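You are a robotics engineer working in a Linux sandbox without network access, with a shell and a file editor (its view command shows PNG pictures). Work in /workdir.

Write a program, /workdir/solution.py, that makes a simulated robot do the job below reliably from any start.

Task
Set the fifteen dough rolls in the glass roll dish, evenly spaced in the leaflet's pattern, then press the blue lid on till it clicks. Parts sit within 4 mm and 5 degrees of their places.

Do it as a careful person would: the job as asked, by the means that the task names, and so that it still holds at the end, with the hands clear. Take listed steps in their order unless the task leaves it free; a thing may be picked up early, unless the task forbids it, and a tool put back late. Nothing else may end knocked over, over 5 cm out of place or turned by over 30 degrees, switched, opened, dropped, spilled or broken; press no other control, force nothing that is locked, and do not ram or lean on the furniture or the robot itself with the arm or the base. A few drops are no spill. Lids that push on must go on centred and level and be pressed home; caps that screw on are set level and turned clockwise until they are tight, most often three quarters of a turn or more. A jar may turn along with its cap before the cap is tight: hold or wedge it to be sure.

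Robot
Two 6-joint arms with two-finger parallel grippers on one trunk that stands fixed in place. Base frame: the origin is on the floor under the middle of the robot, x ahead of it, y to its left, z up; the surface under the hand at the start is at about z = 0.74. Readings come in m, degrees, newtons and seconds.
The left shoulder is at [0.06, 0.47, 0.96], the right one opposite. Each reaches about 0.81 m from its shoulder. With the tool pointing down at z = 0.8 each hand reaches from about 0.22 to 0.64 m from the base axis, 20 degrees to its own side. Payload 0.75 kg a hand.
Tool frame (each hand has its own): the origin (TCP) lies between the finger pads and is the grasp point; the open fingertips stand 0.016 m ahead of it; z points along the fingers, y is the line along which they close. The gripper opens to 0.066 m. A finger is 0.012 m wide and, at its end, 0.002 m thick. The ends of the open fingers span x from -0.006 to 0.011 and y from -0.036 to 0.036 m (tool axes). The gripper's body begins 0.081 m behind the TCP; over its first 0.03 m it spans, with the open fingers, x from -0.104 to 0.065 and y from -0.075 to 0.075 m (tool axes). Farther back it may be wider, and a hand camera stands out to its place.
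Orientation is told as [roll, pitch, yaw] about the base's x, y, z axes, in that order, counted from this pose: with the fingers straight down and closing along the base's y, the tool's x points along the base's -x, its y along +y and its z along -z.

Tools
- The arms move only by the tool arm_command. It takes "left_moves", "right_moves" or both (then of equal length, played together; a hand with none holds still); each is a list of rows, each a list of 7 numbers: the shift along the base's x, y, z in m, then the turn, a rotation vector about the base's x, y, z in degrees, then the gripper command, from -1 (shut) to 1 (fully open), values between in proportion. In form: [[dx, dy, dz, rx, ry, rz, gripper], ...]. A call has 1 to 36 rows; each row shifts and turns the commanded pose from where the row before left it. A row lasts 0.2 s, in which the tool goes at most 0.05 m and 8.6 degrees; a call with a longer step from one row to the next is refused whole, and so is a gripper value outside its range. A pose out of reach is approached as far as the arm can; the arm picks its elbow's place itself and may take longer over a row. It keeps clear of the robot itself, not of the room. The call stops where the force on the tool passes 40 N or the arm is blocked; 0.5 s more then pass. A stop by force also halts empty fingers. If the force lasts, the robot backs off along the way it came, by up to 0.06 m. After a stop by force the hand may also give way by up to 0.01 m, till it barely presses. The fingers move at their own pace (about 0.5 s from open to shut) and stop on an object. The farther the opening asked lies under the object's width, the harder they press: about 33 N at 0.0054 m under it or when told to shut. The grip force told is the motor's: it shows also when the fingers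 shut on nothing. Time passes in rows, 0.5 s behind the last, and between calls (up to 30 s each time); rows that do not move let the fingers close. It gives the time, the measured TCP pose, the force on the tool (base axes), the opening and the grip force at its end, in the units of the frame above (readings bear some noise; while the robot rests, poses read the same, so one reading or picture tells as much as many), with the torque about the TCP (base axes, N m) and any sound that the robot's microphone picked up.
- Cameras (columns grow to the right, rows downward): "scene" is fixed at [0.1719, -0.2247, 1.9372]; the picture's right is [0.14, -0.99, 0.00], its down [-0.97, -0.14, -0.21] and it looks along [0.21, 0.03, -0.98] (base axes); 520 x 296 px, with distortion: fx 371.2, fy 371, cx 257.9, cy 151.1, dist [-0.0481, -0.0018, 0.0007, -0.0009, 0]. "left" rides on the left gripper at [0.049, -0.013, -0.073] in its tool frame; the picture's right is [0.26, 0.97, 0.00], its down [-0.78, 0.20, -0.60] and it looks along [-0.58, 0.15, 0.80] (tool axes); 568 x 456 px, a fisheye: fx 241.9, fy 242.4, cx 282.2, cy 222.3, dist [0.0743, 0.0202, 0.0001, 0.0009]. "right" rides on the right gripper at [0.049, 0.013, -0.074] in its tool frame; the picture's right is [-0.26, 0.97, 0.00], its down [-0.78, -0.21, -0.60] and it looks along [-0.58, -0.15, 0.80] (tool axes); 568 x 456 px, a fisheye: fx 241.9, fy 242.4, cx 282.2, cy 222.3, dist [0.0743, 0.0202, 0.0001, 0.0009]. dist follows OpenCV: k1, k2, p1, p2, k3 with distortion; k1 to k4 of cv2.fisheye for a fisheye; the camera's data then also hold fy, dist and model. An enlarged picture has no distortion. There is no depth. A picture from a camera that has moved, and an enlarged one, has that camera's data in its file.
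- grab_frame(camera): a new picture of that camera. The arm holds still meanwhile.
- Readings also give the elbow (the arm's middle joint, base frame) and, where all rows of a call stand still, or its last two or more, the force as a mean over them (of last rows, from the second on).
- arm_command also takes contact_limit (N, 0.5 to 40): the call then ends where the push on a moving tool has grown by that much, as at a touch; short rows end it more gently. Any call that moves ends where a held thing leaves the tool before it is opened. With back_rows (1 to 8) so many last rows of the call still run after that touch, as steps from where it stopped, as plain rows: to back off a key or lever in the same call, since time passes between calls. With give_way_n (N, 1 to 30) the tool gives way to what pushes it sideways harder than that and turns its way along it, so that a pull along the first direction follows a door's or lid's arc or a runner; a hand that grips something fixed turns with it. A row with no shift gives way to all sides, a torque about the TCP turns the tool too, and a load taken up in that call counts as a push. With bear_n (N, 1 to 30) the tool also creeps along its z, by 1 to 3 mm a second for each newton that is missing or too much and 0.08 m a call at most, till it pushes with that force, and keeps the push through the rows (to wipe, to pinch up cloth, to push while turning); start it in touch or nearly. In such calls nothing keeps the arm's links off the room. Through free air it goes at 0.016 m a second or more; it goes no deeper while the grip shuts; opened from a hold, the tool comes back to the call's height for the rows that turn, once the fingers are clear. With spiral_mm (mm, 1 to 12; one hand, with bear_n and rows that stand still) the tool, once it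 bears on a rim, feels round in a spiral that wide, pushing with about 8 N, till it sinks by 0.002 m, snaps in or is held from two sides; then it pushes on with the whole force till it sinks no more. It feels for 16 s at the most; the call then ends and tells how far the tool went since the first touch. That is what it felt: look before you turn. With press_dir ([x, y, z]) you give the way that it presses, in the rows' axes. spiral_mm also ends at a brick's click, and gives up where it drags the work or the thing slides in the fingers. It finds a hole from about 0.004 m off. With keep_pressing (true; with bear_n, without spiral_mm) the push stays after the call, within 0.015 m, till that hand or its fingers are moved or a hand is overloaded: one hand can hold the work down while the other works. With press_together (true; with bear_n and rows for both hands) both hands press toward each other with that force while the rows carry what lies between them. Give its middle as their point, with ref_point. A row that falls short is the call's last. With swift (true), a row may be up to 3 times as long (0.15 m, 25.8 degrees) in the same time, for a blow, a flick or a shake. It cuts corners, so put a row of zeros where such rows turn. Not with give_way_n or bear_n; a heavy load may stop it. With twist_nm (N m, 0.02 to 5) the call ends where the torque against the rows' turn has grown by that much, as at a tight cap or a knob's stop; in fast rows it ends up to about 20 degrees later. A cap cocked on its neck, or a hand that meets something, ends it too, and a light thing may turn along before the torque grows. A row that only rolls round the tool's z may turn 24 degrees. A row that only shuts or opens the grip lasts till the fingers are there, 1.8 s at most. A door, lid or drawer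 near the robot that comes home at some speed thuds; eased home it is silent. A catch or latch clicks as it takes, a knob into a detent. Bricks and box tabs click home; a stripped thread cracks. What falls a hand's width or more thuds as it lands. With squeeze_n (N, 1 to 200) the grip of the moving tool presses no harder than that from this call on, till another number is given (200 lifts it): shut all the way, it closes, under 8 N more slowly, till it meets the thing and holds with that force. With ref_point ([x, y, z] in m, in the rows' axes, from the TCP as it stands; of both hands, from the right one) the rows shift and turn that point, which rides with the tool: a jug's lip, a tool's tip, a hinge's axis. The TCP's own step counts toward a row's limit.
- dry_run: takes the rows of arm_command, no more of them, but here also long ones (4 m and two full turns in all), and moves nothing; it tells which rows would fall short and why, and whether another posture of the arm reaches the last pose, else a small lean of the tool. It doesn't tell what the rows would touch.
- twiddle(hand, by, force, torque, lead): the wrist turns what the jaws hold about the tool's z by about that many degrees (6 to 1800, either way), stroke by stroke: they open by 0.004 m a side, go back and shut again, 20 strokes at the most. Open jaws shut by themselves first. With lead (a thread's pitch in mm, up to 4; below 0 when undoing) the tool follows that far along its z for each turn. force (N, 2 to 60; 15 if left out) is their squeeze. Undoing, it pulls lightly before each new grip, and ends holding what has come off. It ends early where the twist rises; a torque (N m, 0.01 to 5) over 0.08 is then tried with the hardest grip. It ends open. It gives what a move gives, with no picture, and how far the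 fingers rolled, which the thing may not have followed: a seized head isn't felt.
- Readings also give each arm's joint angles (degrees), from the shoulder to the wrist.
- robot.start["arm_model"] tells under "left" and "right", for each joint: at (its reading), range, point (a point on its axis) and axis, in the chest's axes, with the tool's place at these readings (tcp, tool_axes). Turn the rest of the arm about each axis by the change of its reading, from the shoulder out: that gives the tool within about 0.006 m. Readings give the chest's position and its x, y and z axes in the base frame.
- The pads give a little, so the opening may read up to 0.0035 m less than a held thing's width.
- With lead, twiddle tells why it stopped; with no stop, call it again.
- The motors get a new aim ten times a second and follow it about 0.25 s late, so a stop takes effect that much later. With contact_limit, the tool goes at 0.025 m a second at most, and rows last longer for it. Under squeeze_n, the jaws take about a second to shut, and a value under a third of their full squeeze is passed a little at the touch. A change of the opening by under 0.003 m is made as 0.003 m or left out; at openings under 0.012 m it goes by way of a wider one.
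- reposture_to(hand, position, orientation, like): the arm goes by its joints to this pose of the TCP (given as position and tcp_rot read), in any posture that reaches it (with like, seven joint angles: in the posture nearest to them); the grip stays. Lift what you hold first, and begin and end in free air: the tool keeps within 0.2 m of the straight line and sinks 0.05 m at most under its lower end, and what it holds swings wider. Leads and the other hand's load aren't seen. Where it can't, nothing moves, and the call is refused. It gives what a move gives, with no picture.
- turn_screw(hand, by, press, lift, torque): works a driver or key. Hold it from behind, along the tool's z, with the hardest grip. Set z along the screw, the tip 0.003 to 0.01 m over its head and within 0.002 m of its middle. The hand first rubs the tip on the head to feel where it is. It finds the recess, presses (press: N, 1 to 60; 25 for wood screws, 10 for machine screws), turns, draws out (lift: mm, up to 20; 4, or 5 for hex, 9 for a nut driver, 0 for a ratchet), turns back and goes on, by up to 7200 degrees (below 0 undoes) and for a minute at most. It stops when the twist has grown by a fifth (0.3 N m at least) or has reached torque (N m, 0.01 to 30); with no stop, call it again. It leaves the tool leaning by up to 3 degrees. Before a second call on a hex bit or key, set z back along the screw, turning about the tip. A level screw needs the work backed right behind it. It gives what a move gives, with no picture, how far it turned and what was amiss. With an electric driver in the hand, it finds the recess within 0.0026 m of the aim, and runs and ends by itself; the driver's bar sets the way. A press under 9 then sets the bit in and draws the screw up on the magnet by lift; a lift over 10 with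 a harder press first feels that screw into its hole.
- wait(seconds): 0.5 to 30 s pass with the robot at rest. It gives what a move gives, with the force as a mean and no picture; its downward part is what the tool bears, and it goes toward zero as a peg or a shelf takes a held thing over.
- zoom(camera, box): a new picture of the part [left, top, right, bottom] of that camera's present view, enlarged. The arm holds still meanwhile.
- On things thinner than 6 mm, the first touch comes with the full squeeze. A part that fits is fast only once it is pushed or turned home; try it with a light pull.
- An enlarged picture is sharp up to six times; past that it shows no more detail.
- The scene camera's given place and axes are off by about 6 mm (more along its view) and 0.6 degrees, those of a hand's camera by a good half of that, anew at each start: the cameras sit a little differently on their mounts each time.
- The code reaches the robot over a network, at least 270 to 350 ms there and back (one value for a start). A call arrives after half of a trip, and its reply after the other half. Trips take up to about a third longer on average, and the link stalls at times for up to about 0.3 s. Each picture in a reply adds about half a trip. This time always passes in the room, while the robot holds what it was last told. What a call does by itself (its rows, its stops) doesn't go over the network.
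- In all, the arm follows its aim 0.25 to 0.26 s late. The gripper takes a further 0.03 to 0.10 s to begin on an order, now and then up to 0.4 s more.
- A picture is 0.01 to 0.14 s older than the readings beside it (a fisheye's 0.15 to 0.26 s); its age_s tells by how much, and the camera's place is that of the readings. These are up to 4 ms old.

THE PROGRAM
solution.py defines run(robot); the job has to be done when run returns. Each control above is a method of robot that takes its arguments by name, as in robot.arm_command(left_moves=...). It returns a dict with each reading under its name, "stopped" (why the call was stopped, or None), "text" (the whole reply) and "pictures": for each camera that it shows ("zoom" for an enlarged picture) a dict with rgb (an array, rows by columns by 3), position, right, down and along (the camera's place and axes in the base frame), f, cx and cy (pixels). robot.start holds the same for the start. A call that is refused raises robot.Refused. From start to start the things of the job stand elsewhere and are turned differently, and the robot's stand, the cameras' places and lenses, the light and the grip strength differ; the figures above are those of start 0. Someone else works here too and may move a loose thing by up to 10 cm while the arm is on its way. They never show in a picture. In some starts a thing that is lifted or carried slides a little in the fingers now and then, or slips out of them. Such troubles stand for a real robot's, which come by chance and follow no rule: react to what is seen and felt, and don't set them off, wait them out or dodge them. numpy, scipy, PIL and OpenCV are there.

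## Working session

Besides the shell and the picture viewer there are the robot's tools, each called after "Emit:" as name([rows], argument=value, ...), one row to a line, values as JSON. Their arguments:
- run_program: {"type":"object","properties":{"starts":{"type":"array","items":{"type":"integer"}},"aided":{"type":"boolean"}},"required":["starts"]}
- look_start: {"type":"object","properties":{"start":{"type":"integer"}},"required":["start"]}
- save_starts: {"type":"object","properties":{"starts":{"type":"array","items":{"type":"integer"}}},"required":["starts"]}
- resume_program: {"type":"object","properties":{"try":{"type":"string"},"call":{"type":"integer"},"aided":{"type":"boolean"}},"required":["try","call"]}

Start 0 reads:
time_s: 0.0
left_position: [0.2804, 0.0696, 1.0768]
left_tcp_rot: [0.8, 0.5, -0.2]
left_force: [0.3, -1.1, -0.2]
left_moment: [0.0, -0.02, -0.04]
left_width: 0.066
left_gripper_force: 0.1
left_joint angles: [61.2, 21.7, 0.0, 56.8, 0.1, 102.5, 60.9]
left_elbow: [0.1398, 0.3241, 1.217]
right_position: [0.3229, -0.143, 1.045]
right_tcp_rot: [-0.6, 0.6, 0.3]
right_force: [0.8, 0.9, 0.0]
right_moment: [0.01, -0.04, 0.04]
right_width: 0.066
right_gripper_force: 0.0
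right_joint angles: [51.2, 12.4, 0.0, 76.8, 0.1, 91.7, 50.9]
right_elbow: [0.1371, -0.3749, 1.2401]
chest position: [0.0002, 0.0001, 0.9601]
chest axes: [[1.0, 0.0, 0.0], [0.0, 1.0, 0.0], [0.0, 0.0, 1.0]]
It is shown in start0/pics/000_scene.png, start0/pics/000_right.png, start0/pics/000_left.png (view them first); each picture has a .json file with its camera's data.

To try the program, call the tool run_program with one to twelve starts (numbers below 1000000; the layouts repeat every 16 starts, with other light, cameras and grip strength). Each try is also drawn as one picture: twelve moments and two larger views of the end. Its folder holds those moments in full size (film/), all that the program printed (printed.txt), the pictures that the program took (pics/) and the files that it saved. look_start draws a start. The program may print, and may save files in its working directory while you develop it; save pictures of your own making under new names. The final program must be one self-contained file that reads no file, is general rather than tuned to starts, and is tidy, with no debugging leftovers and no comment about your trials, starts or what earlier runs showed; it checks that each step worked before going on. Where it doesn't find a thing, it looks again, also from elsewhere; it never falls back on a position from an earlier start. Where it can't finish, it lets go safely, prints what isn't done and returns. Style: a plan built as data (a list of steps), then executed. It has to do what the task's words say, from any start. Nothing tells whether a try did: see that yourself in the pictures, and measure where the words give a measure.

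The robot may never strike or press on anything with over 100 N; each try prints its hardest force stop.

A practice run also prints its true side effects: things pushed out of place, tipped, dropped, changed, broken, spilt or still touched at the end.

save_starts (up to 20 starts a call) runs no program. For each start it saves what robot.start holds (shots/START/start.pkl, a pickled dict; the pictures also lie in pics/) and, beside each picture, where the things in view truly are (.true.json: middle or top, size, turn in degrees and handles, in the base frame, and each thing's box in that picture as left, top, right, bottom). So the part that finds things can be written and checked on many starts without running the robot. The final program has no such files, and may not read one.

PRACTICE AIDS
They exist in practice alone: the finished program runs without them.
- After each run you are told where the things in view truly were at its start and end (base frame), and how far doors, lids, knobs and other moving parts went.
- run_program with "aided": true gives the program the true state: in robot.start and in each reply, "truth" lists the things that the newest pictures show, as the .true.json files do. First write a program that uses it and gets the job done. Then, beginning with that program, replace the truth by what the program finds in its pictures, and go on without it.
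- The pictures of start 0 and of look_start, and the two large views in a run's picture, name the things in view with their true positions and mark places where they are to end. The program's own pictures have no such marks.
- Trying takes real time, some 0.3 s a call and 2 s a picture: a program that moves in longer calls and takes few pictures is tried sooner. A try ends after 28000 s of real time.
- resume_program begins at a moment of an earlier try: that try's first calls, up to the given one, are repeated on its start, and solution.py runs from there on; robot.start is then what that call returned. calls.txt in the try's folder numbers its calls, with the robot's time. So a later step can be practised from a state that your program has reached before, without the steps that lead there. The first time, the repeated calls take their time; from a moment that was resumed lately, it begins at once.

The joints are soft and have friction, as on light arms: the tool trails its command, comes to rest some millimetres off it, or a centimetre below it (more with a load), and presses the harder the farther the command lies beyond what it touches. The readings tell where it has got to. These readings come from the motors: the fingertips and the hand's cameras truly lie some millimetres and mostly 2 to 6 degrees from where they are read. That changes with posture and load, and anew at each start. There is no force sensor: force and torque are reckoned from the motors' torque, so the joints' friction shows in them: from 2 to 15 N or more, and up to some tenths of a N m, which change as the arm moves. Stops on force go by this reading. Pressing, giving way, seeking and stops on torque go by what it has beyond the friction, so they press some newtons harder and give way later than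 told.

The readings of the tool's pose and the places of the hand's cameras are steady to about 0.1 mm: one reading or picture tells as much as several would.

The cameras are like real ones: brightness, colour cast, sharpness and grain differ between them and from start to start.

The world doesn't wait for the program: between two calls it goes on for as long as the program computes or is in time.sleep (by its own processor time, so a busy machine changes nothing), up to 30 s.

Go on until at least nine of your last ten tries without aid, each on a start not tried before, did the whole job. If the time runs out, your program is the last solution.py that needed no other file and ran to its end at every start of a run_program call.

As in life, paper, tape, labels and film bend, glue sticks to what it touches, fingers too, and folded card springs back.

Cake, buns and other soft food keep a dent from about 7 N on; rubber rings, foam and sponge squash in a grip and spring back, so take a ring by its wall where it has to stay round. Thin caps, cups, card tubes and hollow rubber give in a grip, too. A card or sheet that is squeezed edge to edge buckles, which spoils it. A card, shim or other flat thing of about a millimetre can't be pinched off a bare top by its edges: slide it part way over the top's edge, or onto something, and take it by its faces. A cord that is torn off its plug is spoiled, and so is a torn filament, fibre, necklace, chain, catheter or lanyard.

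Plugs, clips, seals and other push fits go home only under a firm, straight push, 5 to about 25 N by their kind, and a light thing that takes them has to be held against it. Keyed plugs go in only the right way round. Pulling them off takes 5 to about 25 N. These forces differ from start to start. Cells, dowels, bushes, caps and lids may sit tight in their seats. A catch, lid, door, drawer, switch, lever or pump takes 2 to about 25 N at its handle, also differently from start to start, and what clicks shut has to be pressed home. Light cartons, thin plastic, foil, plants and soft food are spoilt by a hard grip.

```bash
cd /workdir && ls -laR . | head -50 && cat start0/pics/*.json && nproc && free -g && python3 -c "import cv2, scipy, numpy; print(cv2.__version__, scipy.__version__, numpy.__version__)"
```

```text
.:
total 16
drwxr-xr-x  4 agent agent 4096 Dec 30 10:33 .
drwxr-xr-x 22 root  root  4096 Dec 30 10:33 ..
drwxr-xr-x  2 agent agent 4096 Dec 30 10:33 pics
drwxr-xr-x  3 agent agent 4096 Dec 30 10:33 start0

./pics:
total 8
drwxr-xr-x 2 agent agent 4096 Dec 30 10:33 .
drwxr-xr-x 4 agent agent 4096 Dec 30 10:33 ..

./start0:
total 12
drwxr-xr-x 3 agent agent 4096 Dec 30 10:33 .
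drwxr-xr-x 4 agent agent 4096 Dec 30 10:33 ..
drwxr-xr-x 2 agent agent 4096 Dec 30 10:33 pics

./start0/pics:
total 956
drwxr-xr-x 2 agent agent   4096 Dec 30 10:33 .
drwxr-xr-x 3 agent agent   4096 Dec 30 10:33 ..
-rw-r--r-- 1 agent agent    271 Jan  1  1970 000_left.json
-rw-r--r-- 1 agent agent 377679 Jan  1  1970 000_left.png
-rw-r--r-- 1 agent agent    276 Jan  1  1970 000_right.json
-rw-r--r-- 1 agent agent 337835 Jan  1  1970 000_right.png
-rw-r--r-- 1 agent agent    277 Jan  1  1970 000_scene.json
-rw-r--r-- 1 agent agent 234377 Jan  1  1970 000_scene.png
{"position": [0.2318, 0.056, 1.1499], "right": [-0.2517, 0.9677, 0.0151], "down": [0.7814, 0.194, 0.5932], "along": [0.5711, 0.1611, -0.8049], "f": 241.9, "cx": 282.2, "cy": 222.3, "fy": 242.4, "dist": [0.0743, 0.0202, 0.0001, 0.0009], "model": "fisheye", "age_s": 0.197}{"position": [0.2755, -0.1296, 1.1191], "right": [0.2517, 0.9677, -0.0138], "down": [0.7823, -0.1951, 0.5917], "along": [0.5699, -0.1597, -0.8061], "f": 241.9, "cx": 282.2, "cy": 222.3, "fy": 242.4, "dist": [0.0743, 0.0202, 0.0001, 0.0009], "model": "fisheye", "age_s": 0.214}{"position": [0.1719, -0.2247, 1.9372], "right": [0.142, -0.9899, 0.0], "down": [-0.9682, -0.1389, -0.2081], "along": [0.206, 0.0295, -0.9781], "f": 371.2, "cx": 257.9, "cy": 151.1, "fy": 371.0, "dist": [-0.0481, -0.0018, 0.0007, -0.0009, 0], "model": "radial", "age_s": 0.029}2
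               total        used        free      shared  buff/cache   available
Mem:               3           0           3           0           0           3
Swap:              0           0           0
4.12.0 1.16.1 2.3.5
```

View /workdir/start0/pics/000_scene.png

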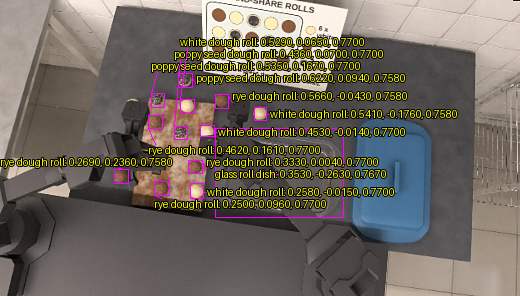

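View /workdir/start0/pics/000_right.png

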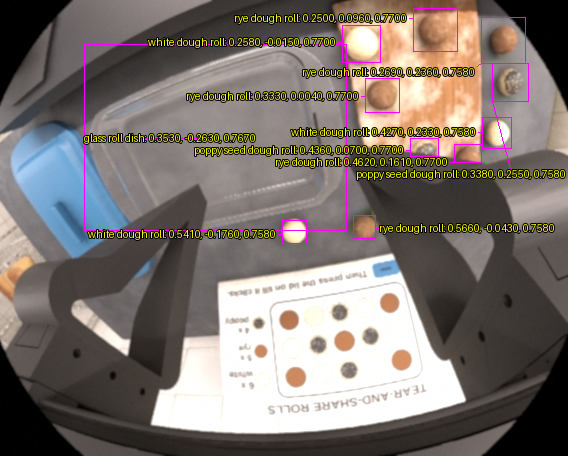

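View /workdir/start0/pics/000_left.png

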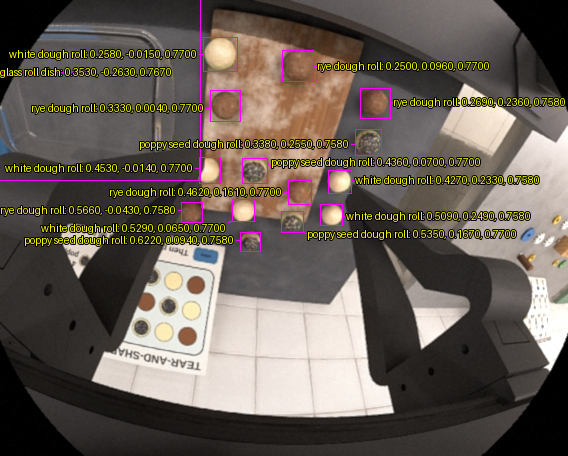

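Emit:
save_starts(starts=[0,1,2,3,4,5,6,7,8,9,10,11,12,13,14,15])

```text
shots/0: start.pkl, pics/000_scene.true.json, pics/000_right.true.json, pics/000_left.true.json
shots/1: start.pkl, pics/000_scene.true.json, pics/000_right.true.json, pics/000_left.true.json
shots/2: start.pkl, pics/000_scene.true.json, pics/000_right.true.json, pics/000_left.true.json
shots/3: start.pkl, pics/000_scene.true.json, pics/000_right.true.json, pics/000_left.true.json
shots/4: start.pkl, pics/000_scene.true.json, pics/000_right.true.json, pics/000_left.true.json
shots/5: start.pkl, pics/000_scene.true.json, pics/000_right.true.json, pics/000_left.true.json
shots/6: start.pkl, pics/000_scene.true.json, pics/000_right.true.json, pics/000_left.true.json
shots/7: start.pkl, pics/000_scene.true.json, pics/000_right.true.json, pics/000_left.true.json
shots/8: start.pkl, pics/000_scene.true.json, pics/000_right.true.json, pics/000_left.true.json
shots/9: start.pkl, pics/000_scene.true.json, pics/000_right.true.json, pics/000_left.true.json
shots/10: start.pkl, pics/000_scene.true.json, pics/000_right.true.json, pics/000_left.true.json
shots/11: start.pkl, pics/000_scene.true.json, pics/000_right.true.json, pics/000_left.true.json
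shots/12: start.pkl, pics/000_scene.true.json, pics/000_right.true.json, pics/000_left.true.json
shots/13: start.pkl, pics/000_scene.true.json, pics/000_right.true.json, pics/000_left.true.json
shots/14: start.pkl, pics/000_scene.true.json, pics/000_right.true.json, pics/000_left.true.json
shots/15: start.pkl, pics/000_scene.true.json, pics/000_right.true.json, pics/000_left.true.json
```

Emit:
look_start(start=1)

```text
time_s: 0.0
left_position: [0.3576, 0.2164, 1.0129]
left_tcp_rot: [0.6, 0.6, -0.1]
left_force: [-1.0, 0.3, -0.2]
left_moment: [0.03, 0.04, 0.0]
left_width: 0.066
left_gripper_force: 0.0
left_joint angles: [40.5, 7.2, 0.0, 90.0, 0.0, 83.7, 40.4]
left_elbow: [0.1329, 0.407, 1.2501]
right_position: [0.3466, -0.0624, 0.9637]
right_tcp_rot: [-0.7, 0.5, 0.3]
right_force: [-0.3, 0.1, 0.7]
right_moment: [0.0, -0.01, 0.0]
right_width: 0.066
right_gripper_force: 0.1
right_joint angles: [54.9, 30.2, 0.0, 64.8, 0.1, 85.9, 54.5]
right_elbow: [0.176, -0.3051, 1.189]
chest position: [-0.0, -0.0001, 0.9601]
chest axes: [[1.0, 0.0, 0.0], [0.0, 1.0, 0.0], [0.0, 0.0, 1.0]]
pictures: runs/002_start1/pics/000_scene.png, runs/002_start1/pics/000_right.png, runs/002_start1/pics/000_left.png
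```

```bash
cd /workdir && ls shots/0 shots/0/pics runs/* && cat shots/0/pics/000_scene.true.json && python3 -c "
import pickle
s=pickle.load(open('shots/0/start.pkl','rb'))
for k,v in s.items():
    if k=='pictures':
        for c,p in v.items(): print(c,{a:(b if a!='rgb' else b.shape) for a,b in p.items()})
    else: print(k,repr(v))
"
```

```text
runs/002_start1:
pics

shots/0:
pics
start.pkl

shots/0/pics:
000_left.json
000_left.png
000_left.true.json
000_right.json
000_right.png
000_right.true.json
000_scene.json
000_scene.png
000_scene.true.json
{"time_s": 0.0, "things": [{"name": "glass roll dish", "centre": [0.353, -0.263, 0.767], "size": [0.394, 0.238, 0.055], "yaw": -91.0, "tilt": 0, "foot_top_z": [0.74, 0.795], "box": [215, 128, 343, 217]}, {"name": "rye dough roll", "centre": [0.462, 0.161, 0.77], "size": [0.044, 0.044, 0.036], "yaw": 60.0, "tilt": 0, "foot_top_z": [0.752, 0.788], "box": [148, 115, 162, 128]}, {"name": "white dough roll", "centre": [0.258, -0.015, 0.77], "size": [0.044, 0.044, 0.036], "yaw": 129.0, "tilt": 0, "foot_top_z": [0.752, 0.788], "box": [190, 183, 203, 198]}, {"name": "poppy seed dough roll", "centre": [0.535, 0.167, 0.77], "size": [0.044, 0.044, 0.036], "yaw": 90.0, "tilt": 0, "foot_top_z": [0.752, 0.788], "box": [151, 93, 164, 107]}, {"name": "white dough roll", "centre": [0.509, 0.249, 0.758], "size": [0.044, 0.044, 0.036], "yaw": -139.0, "tilt": 0, "foot_top_z": [0.74, 0.776]}, {"name": "rye dough roll", "centre": [0.25, 0.096, 0.77], "size": [0.044, 0.044, 0.036], "yaw": 77.0, "tilt": 0, "foot_top_z": [0.752, 0.788], "box": [154, 181, 169, 195]}, {"name": "white dough roll", "centre": [0.541, -0.176, 0.758], "size": [0.044, 0.044, 0.036], "yaw": 112.0, "tilt": 0, "foot_top_z": [0.74, 0.776], "box": [254, 107, 266, 120]}, {"name":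 "poppy seed dough roll", "centre": [0.436, 0.07, 0.77], "size": [0.044, 0.044, 0.036], "yaw": 97.0, "tilt": 0, "foot_top_z": [0.752, 0.788], "box": [174, 126, 187, 139]}, {"name": "rye dough roll", "centre": [0.269, 0.236, 0.758], "size": [0.044, 0.044, 0.036], "yaw": -99.0, "tilt": 0, "foot_top_z": [0.74, 0.776], "box": [114, 169, 128, 183]}, {"name": "poppy seed dough roll", "centre": [0.622, 0.094, 0.758], "size": [0.044, 0.044, 0.036], "yaw": -128.0, "tilt": 0, "foot_top_z": [0.74, 0.776], "box": [178, 73, 192, 87]}, {"name": "white dough roll", "centre": [0.453, -0.014, 0.77], "size": [0.044, 0.044, 0.036], "yaw": 158.0, "tilt": 0, "foot_top_z": [0.752, 0.788], "box": [200, 125, 214, 136]}, {"name": "rye dough roll", "centre": [0.333, 0.004, 0.77], "size": [0.044, 0.044, 0.036], "yaw": 0.0, "tilt": 0, "foot_top_z": [0.752, 0.788], "box": [188, 160, 202, 173]}, {"name": "white dough roll", "centre": [0.427, 0.233, 0.758], "size": [0.044, 0.044, 0.036], "yaw": -89.0, "tilt": 0, "foot_top_z": [0.74, 0.776]}, {"name": "poppy seed dough roll", "centre": [0.338, 0.255, 0.758], "size": [0.044, 0.044, 0.036], "yaw": -2.0, "tilt": 0, "foot_top_z": [0.74, 0.776]}, {"name": "white dough roll", "centre": [0.529, 0.065, 0.77], "size": [0.044, 0.044, 0.036], "yaw": -157.0, "tilt": 0, "foot_top_z": [0.752, 0.788], "box": [180, 99, 194, 113]}, {"name": "rye dough roll", "centre": [0.566, -0.043, 0.758], "size": [0.044, 0.044, 0.036], "yaw": -24.0, "tilt": 0, "foot_top_z": [0.74, 0.776], "box": [215, 94, 228, 108]}]}stopped None
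text 'time_s: 0.0\nleft_position: [0.2804, 0.0696, 1.0768]\nleft_tcp_rot: [0.8, 0.5, -0.2]\nleft_force: [0.3, -1.1, -0.2]\nleft_moment: [0.0, -0.02, -0.04]\nleft_width: 0.066\nleft_gripper_force: 0.1\nleft_joint angles: [61.2, 21.7, 0.0, 56.8, 0.1, 102.5, 60.9]\nleft_elbow: [0.1398, 0.3241, 1.217]\nright_position: [0.3229, -0.143, 1.045]\nright_tcp_rot: [-0.6, 0.6, 0.3]\nright_force: [0.8, 0.9, 0.0]\nright_moment: [0.01, -0.04, 0.04]\nright_width: 0.066\nright_gripper_force: 0.0\nright_joint angles: [51.2, 12.4, 0.0, 76.8, 0.1, 91.7, 50.9]\nright_elbow: [0.1371, -0.3749, 1.2401]\nchest position: [0.0002, 0.0001, 0.9601]\nchest axes: [[1.0, 0.0, 0.0], [0.0, 1.0, 0.0], [0.0, 0.0, 1.0]]'
time_s 0.0
left_position [0.2804, 0.0696, 1.0768]
left_tcp_rot [0.8, 0.5, -0.2]
left_force [0.3, -1.1, -0.2]
left_moment [0.0, -0.02, -0.04]
left_width 0.066
left_gripper_force 0.1
left_joint angles [61.2, 21.7, 0.0, 56.8, 0.1, 102.5, 60.9]
left_elbow [0.1398, 0.3241, 1.217]
right_position [0.3229, -0.143, 1.045]
right_tcp_rot [-0.6, 0.6, 0.3]
right_force [0.8, 0.9, 0.0]
right_moment [0.01, -0.04, 0.04]
right_width 0.066
right_gripper_force 0.0
right_joint angles [51.2, 12.4, 0.0, 76.8, 0.1, 91.7, 50.9]
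right_elbow [0.1371, -0.3749, 1.2401]
chest position [0.0002, 0.0001, 0.9601]
chest axes [[1.0, 0.0, 0.0], [0.0, 1.0, 0.0], [0.0, 0.0, 1.0]]
scene {'position': array([ 0.1719, -0.2247,  1.9372]), 'right': array([ 0.142 , -0.9899,  0.    ]), 'down': array([-0.9682, -0.1389, -0.2081]), 'along': array([ 0.206 ,  0.0295, -0.9781]), 'f': 371.2, 'cx': 257.9, 'cy': 151.1, 'fy': 371.0, 'dist': array([-0.0481, -0.0018,  0.0007, -0.0009,  0.    ]), 'model': 'radial', 'age_s': 0.029, 'rgb': (296, 520, 3)}
right {'position': array([ 0.2755, -0.1296,  1.1191]), 'right': array([ 0.2517,  0.9677, -0.0138]), 'down': array([ 0.7823, -0.1951,  0.5917]), 'along': array([ 0.5699, -0.1597, -0.8061]), 'f': 241.9, 'cx': 282.2, 'cy': 222.3, 'fy': 242.4, 'dist': array([0.0743, 0.0202, 0.0001, 0.0009]), 'model': 'fisheye', 'age_s': 0.214, 'rgb': (456, 568, 3)}
left {'position': array([0.2318, 0.056 , 1.1499]), 'right': array([-0.2517,  0.9677,  0.0151]), 'down': array([0.7814, 0.194 , 0.5932]), 'along': array([ 0.5711,  0.1611, -0.8049]), 'f': 241.9, 'cx': 282.2, 'cy': 222.3, 'fy': 242.4, 'dist': array([0.0743, 0.0202, 0.0001, 0.0009]), 'model': 'fisheye', 'age_s': 0.197, 'rgb': (456, 568, 3)}
arm_model {'left': {'at': [61.16, 21.74, 0.0, 56.76, 0.05, 102.48, 60.91], 'range': [[-175.0, 175.0], [-104.0, 70.0], [0.0, 0.0], [2.0, 178.0], [-175.0, 175.0], [-105.0, 126.0], [-175.0, 175.0]], 'point': [[0.06, 0.47, -0.0481], [0.06, 0.47, 0.0], [0.06, 0.47, 0.0], [0.1403, 0.3242, 0.2566], [0.2348, 0.1525, 0.2965], [0.2821, 0.0667, 0.3164], [0.2811, 0.0682, 0.2117]], 'axis': [[0.0, 0.0, -1.0], [0.876, 0.4824, 0.0], [0.0, 0.0, 0.0], [0.876, 0.4824, 0.0], [-0.4727, 0.8584, -0.1994], [0.8761, 0.4822, -0.0009], [0.009, -0.0145, 0.9999]], 'slides': [False, False, False, False, False, False, False], 'tcp': [0.2804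, 0.0696, 0.1167], 'tool_axes': [[-1.0, 0.0037, 0.0082], [0.0038, 0.9999, 0.0145], [-0.0082, 0.0145, -0.9999]]}, 'right': {'at': [51.19, 12.39, 0.0, 76.78, 0.09, 91.69, 50.86], 'range': [[-175.0, 175.0], [-104.0, 70.0], [0.0, 0.0], [2.0, 178.0], [-175.0, 175.0], [-105.0, 126.0], [-175.0, 175.0]], 'point': [[0.06, -0.47, -0.048], [0.06, -0.47, 0.0], [0.06, -0.47, 0.0], [0.1368, -0.3745, 0.2802], [0.2621, -0.2187, 0.2831], [0.3248, -0.1408, 0.2846], [0.3237, -0.1419, 0.1798]], 'axis': [[0.0, 0.0, 1.0], [-0.7792, 0.6268, 0.0], [0.0, 0.0, 0.0], [-0.7792, 0.6268, 0.0], [0.6267, 0.7791, 0.0145], [-0.7792, 0.6267, 0.0015], [-0.0106, -0.0108, -0.9999]], 'slides': [False, False, False, False, False, False, False], 'tcp': [0.3228, -0.1429, 0.0848], 'tool_axes': [[-0.9999, -0.005, 0.0099], [-0.0051, 0.9999, -0.0107], [-0.0098, -0.0107, -0.9999]]}}
```

View /workdir/runs/002_start1/pics/000_scene.png

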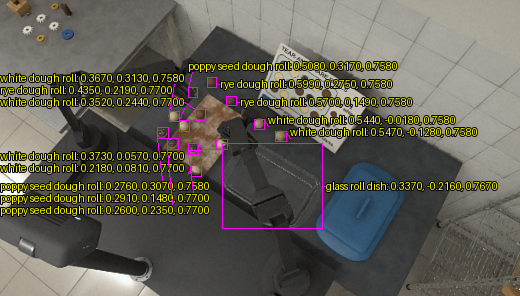

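```bash
cd /workdir && mkdir -p dev view && cat > dev/tile.py <<'E'
import pickle, numpy as np, cv2, json
S=[pickle.load(open(f'shots/{i}/start.pkl','rb')) for i in range(16)]
for cam,sc in (('scene',1.5),('left',1.0),('right',1.0)):
    for part in range(4 if cam=='scene' else 2):
        n=4 if cam=='scene' else 8
        ims=[]
        for i in range(part*n,part*n+n):
            im=cv2.resize(S[i]['pictures'][cam]['rgb'],None,fx=sc,fy=sc,interpolation=cv2.INTER_CUBIC)
            cv2.putText(im,str(i),(5,25),0,0.9,(255,0,0),2); ims.append(im)
        w=2 if cam=='scene' else 4
        t=np.vstack([np.hstack(ims[k:k+w]) for k in range(0,n,w)])
        cv2.imwrite(f'view/{cam}{part}.png',t[:,:,::-1])
for i in range(16):
    T={}
    for c in ('scene','left','right'):
        for t in json.load(open(f'shots/{i}/pics/000_{c}.true.json'))['things']:
            T[(t['name'],tuple(t['centre']))]=t
    names={}
    for (n,c),t in T.items(): names.setdefault(n,[]).append(t)
    p=S[i]['pictures']['scene']
    print(i,{n:len(v) for n,v in names.items()},p['position'],p['f'],p['rgb'].shape)
    for n,v in names.items():
        if 'dough' not in n: print('   ',n,[(t['centre'],t['size'],t['yaw']) for t in v])
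    R=np.array([t['centre'] for n,v in names.items() if 'dough' in n for t in v])
    D=np.linalg.norm(R[:,None,:2]-R[None,:,:2],axis=2)+np.eye(len(R))
    print('    rolls',R.min(0),R.max(0),'mindist',D.min().round(3),set(tuple(t['size']) for n,v in names.items() if 'dough' in n for t in v))
E
python3 dev/tile.py
```

```text
0 {'glass roll dish': 1, 'rye dough roll': 5, 'white dough roll': 6, 'poppy seed dough roll': 4} [ 0.1719 -0.2247  1.9372] 371.2 (296, 520, 3)
    glass roll dish [([0.353, -0.263, 0.767], [0.394, 0.238, 0.055], -91.0)]
    rolls [ 0.25  -0.176  0.758] [0.622 0.255 0.77 ] mindist 0.072 {(0.044, 0.044, 0.036)}
1 {'glass roll dish': 1, 'rye dough roll': 5, 'white dough roll': 6, 'poppy seed dough roll': 4} [-0.0463 -0.4034  2.2873] 385.1 (296, 520, 3)
    glass roll dish [([0.337, -0.216, 0.767], [0.394, 0.238, 0.055], -89.0)]
    rolls [ 0.218 -0.128  0.758] [0.599 0.317 0.77 ] mindist 0.071 {(0.044, 0.044, 0.036)}
2 {'glass roll dish': 1, 'rye dough roll': 5, 'white dough roll': 6, 'poppy seed dough roll': 4} [ 0.1508 -0.4346  1.938 ] 336.3 (296, 520, 3)
    glass roll dish [([0.366, -0.363, 0.767], [0.394, 0.238, 0.055], -92.0)]
    rolls [ 0.241 -0.336  0.758] [0.616 0.163 0.77 ] mindist 0.067 {(0.044, 0.044, 0.036)}
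3 {'glass roll dish': 1, 'rye dough roll': 4, 'white dough roll': 6, 'poppy seed dough roll': 4, 'roll dish lid': 1} [ 0.0782 -0.4248  1.9314] 385.1 (296, 520, 3)
    glass roll dish [([0.357, -0.246, 0.767], [0.394, 0.238, 0.055], -89.0)]
    roll dish lid [([0.46, -0.645, 0.766], [0.407, 0.251, 0.052], -1.0)]
    rolls [ 0.241 -0.222  0.758] [0.619 0.253 0.77 ] mindist 0.076 {(0.044, 0.044, 0.036)}
4 {'glass roll dish': 1, 'rye dough roll': 5, 'white dough roll': 6, 'poppy seed dough roll': 4} [ 0.0553 -0.6977  2.2319] 351.2 (296, 520, 3)
    glass roll dish [([0.375, -0.35, 0.767], [0.394, 0.238, 0.055], -90.0)]
    rolls [ 0.241 -0.225  0.758] [0.619 0.162 0.77 ] mindist 0.071 {(0.044, 0.044, 0.036)}
5 {'glass roll dish': 1, 'rye dough roll': 5, 'white dough roll': 6, 'poppy seed dough roll': 4} [ 0.1451 -0.3335  1.9191] 357.6 (296, 520, 3)
    glass roll dish [([0.408, -0.213, 0.767], [0.394, 0.238, 0.055], -89.0)]
    rolls [ 0.284 -0.201  0.758] [0.644 0.322 0.77 ] mindist 0.069 {(0.044, 0.044, 0.036)}
6 {'glass roll dish': 1, 'rye dough roll': 5, 'white dough roll': 6, 'poppy seed dough roll': 4} [ 0.1139 -1.1453  1.671 ] 309.1 (296, 520, 3)
    glass roll dish [([0.333, -0.3, 0.767], [0.394, 0.238, 0.055], -86.0)]
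    rolls [ 0.245 -0.109  0.758] [0.61  0.216 0.77 ] mindist 0.07 {(0.044, 0.044, 0.036)}
7 {'glass roll dish': 1, 'rye dough roll': 5, 'white dough roll': 6, 'poppy seed dough roll': 4} [ 0.1147 -0.3419  1.929 ] 385.1 (296, 520, 3)
    glass roll dish [([0.365, -0.247, 0.767], [0.394, 0.238, 0.055], -90.0)]
    rolls [ 0.241 -0.151  0.758] [0.608 0.267 0.77 ] mindist 0.067 {(0.044, 0.044, 0.036)}
8 {'glass roll dish': 1, 'rye dough roll': 5, 'white dough roll': 6, 'poppy seed dough roll': 4} [ 0.0115 -1.1037  1.5152] 307.6 (296, 520, 3)
    glass roll dish [([0.357, -0.36, 0.767], [0.394, 0.238, 0.055], -92.0)]
    rolls [ 0.241 -0.197  0.758] [0.614 0.157 0.77 ] mindist 0.062 {(0.044, 0.044, 0.036)}
9 {'glass roll dish': 1, 'rye dough roll': 5, 'white dough roll': 6, 'poppy seed dough roll': 4} [ 0.1415 -0.4274  1.9454] 278.2 (296, 520, 3)
    glass roll dish [([0.375, -0.15, 0.767], [0.394, 0.238, 0.055], -90.0)]
    rolls [ 0.241 -0.099  0.758] [0.607 0.36  0.77 ] mindist 0.067 {(0.044, 0.044, 0.036)}
10 {'glass roll dish': 1, 'rye dough roll': 5, 'white dough roll': 6, 'poppy seed dough roll': 4} [ 0.0109 -0.4332  2.2285] 385.1 (296, 520, 3)
    glass roll dish [([0.37, -0.199, 0.767], [0.394, 0.238, 0.055], -92.0)]
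    rolls [0.241 0.042 0.758] [0.62  0.297 0.77 ] mindist 0.07 {(0.044, 0.044, 0.036)}
11 {'glass roll dish': 1, 'rye dough roll': 5, 'white dough roll': 6, 'poppy seed dough roll': 4} [-0.0172 -0.203   1.9388] 385.1 (296, 520, 3)
    glass roll dish [([0.339, -0.246, 0.767], [0.394, 0.238, 0.055], -95.0)]
    rolls [ 0.241 -0.139  0.758] [0.599 0.245 0.77 ] mindist 0.068 {(0.044, 0.044, 0.036)}
12 {'glass roll dish': 1, 'rye dough roll': 5, 'white dough roll': 6, 'poppy seed dough roll': 4} [ 0.114  -0.3543  1.9395] 338.0 (296, 520, 3)
    glass roll dish [([0.326, -0.152, 0.767], [0.394, 0.238, 0.055], -92.0)]
    rolls [ 0.222 -0.128  0.758] [0.602 0.351 0.77 ] mindist 0.061 {(0.044, 0.044, 0.036)}
13 {'glass roll dish': 1, 'rye dough roll': 5, 'white dough roll': 6, 'poppy seed dough roll': 4} [ 0.0885 -0.1777  1.9488] 385.1 (296, 520, 3)
    glass roll dish [([0.325, -0.2, 0.767], [0.394, 0.238, 0.055], -90.0)]
    rolls [ 0.217 -0.103  0.758] [0.576 0.296 0.77 ] mindist 0.066 {(0.044, 0.044, 0.036)}
14 {'glass roll dish': 1, 'rye dough roll': 5, 'white dough roll': 6, 'poppy seed dough roll': 4} [0.0756 0.8257 1.1253] 385.1 (296, 520, 3)
    glass roll dish [([0.361, -0.153, 0.767], [0.394, 0.238, 0.055], -86.0)]
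    rolls [0.245 0.041 0.758] [0.631 0.364 0.77 ] mindist 0.067 {(0.044, 0.044, 0.036)}
15 {'glass roll dish': 1, 'rye dough roll': 5, 'white dough roll': 6, 'poppy seed dough roll': 4} [ 0.1397 -0.479   1.9287] 289.5 (296, 520, 3)
    glass roll dish [([0.373, -0.203, 0.767], [0.394, 0.238, 0.055], -92.0)]
    rolls [ 0.245 -0.146  0.758] [0.608 0.3   0.77 ] mindist 0.067 {(0.044, 0.044, 0.036)}
```

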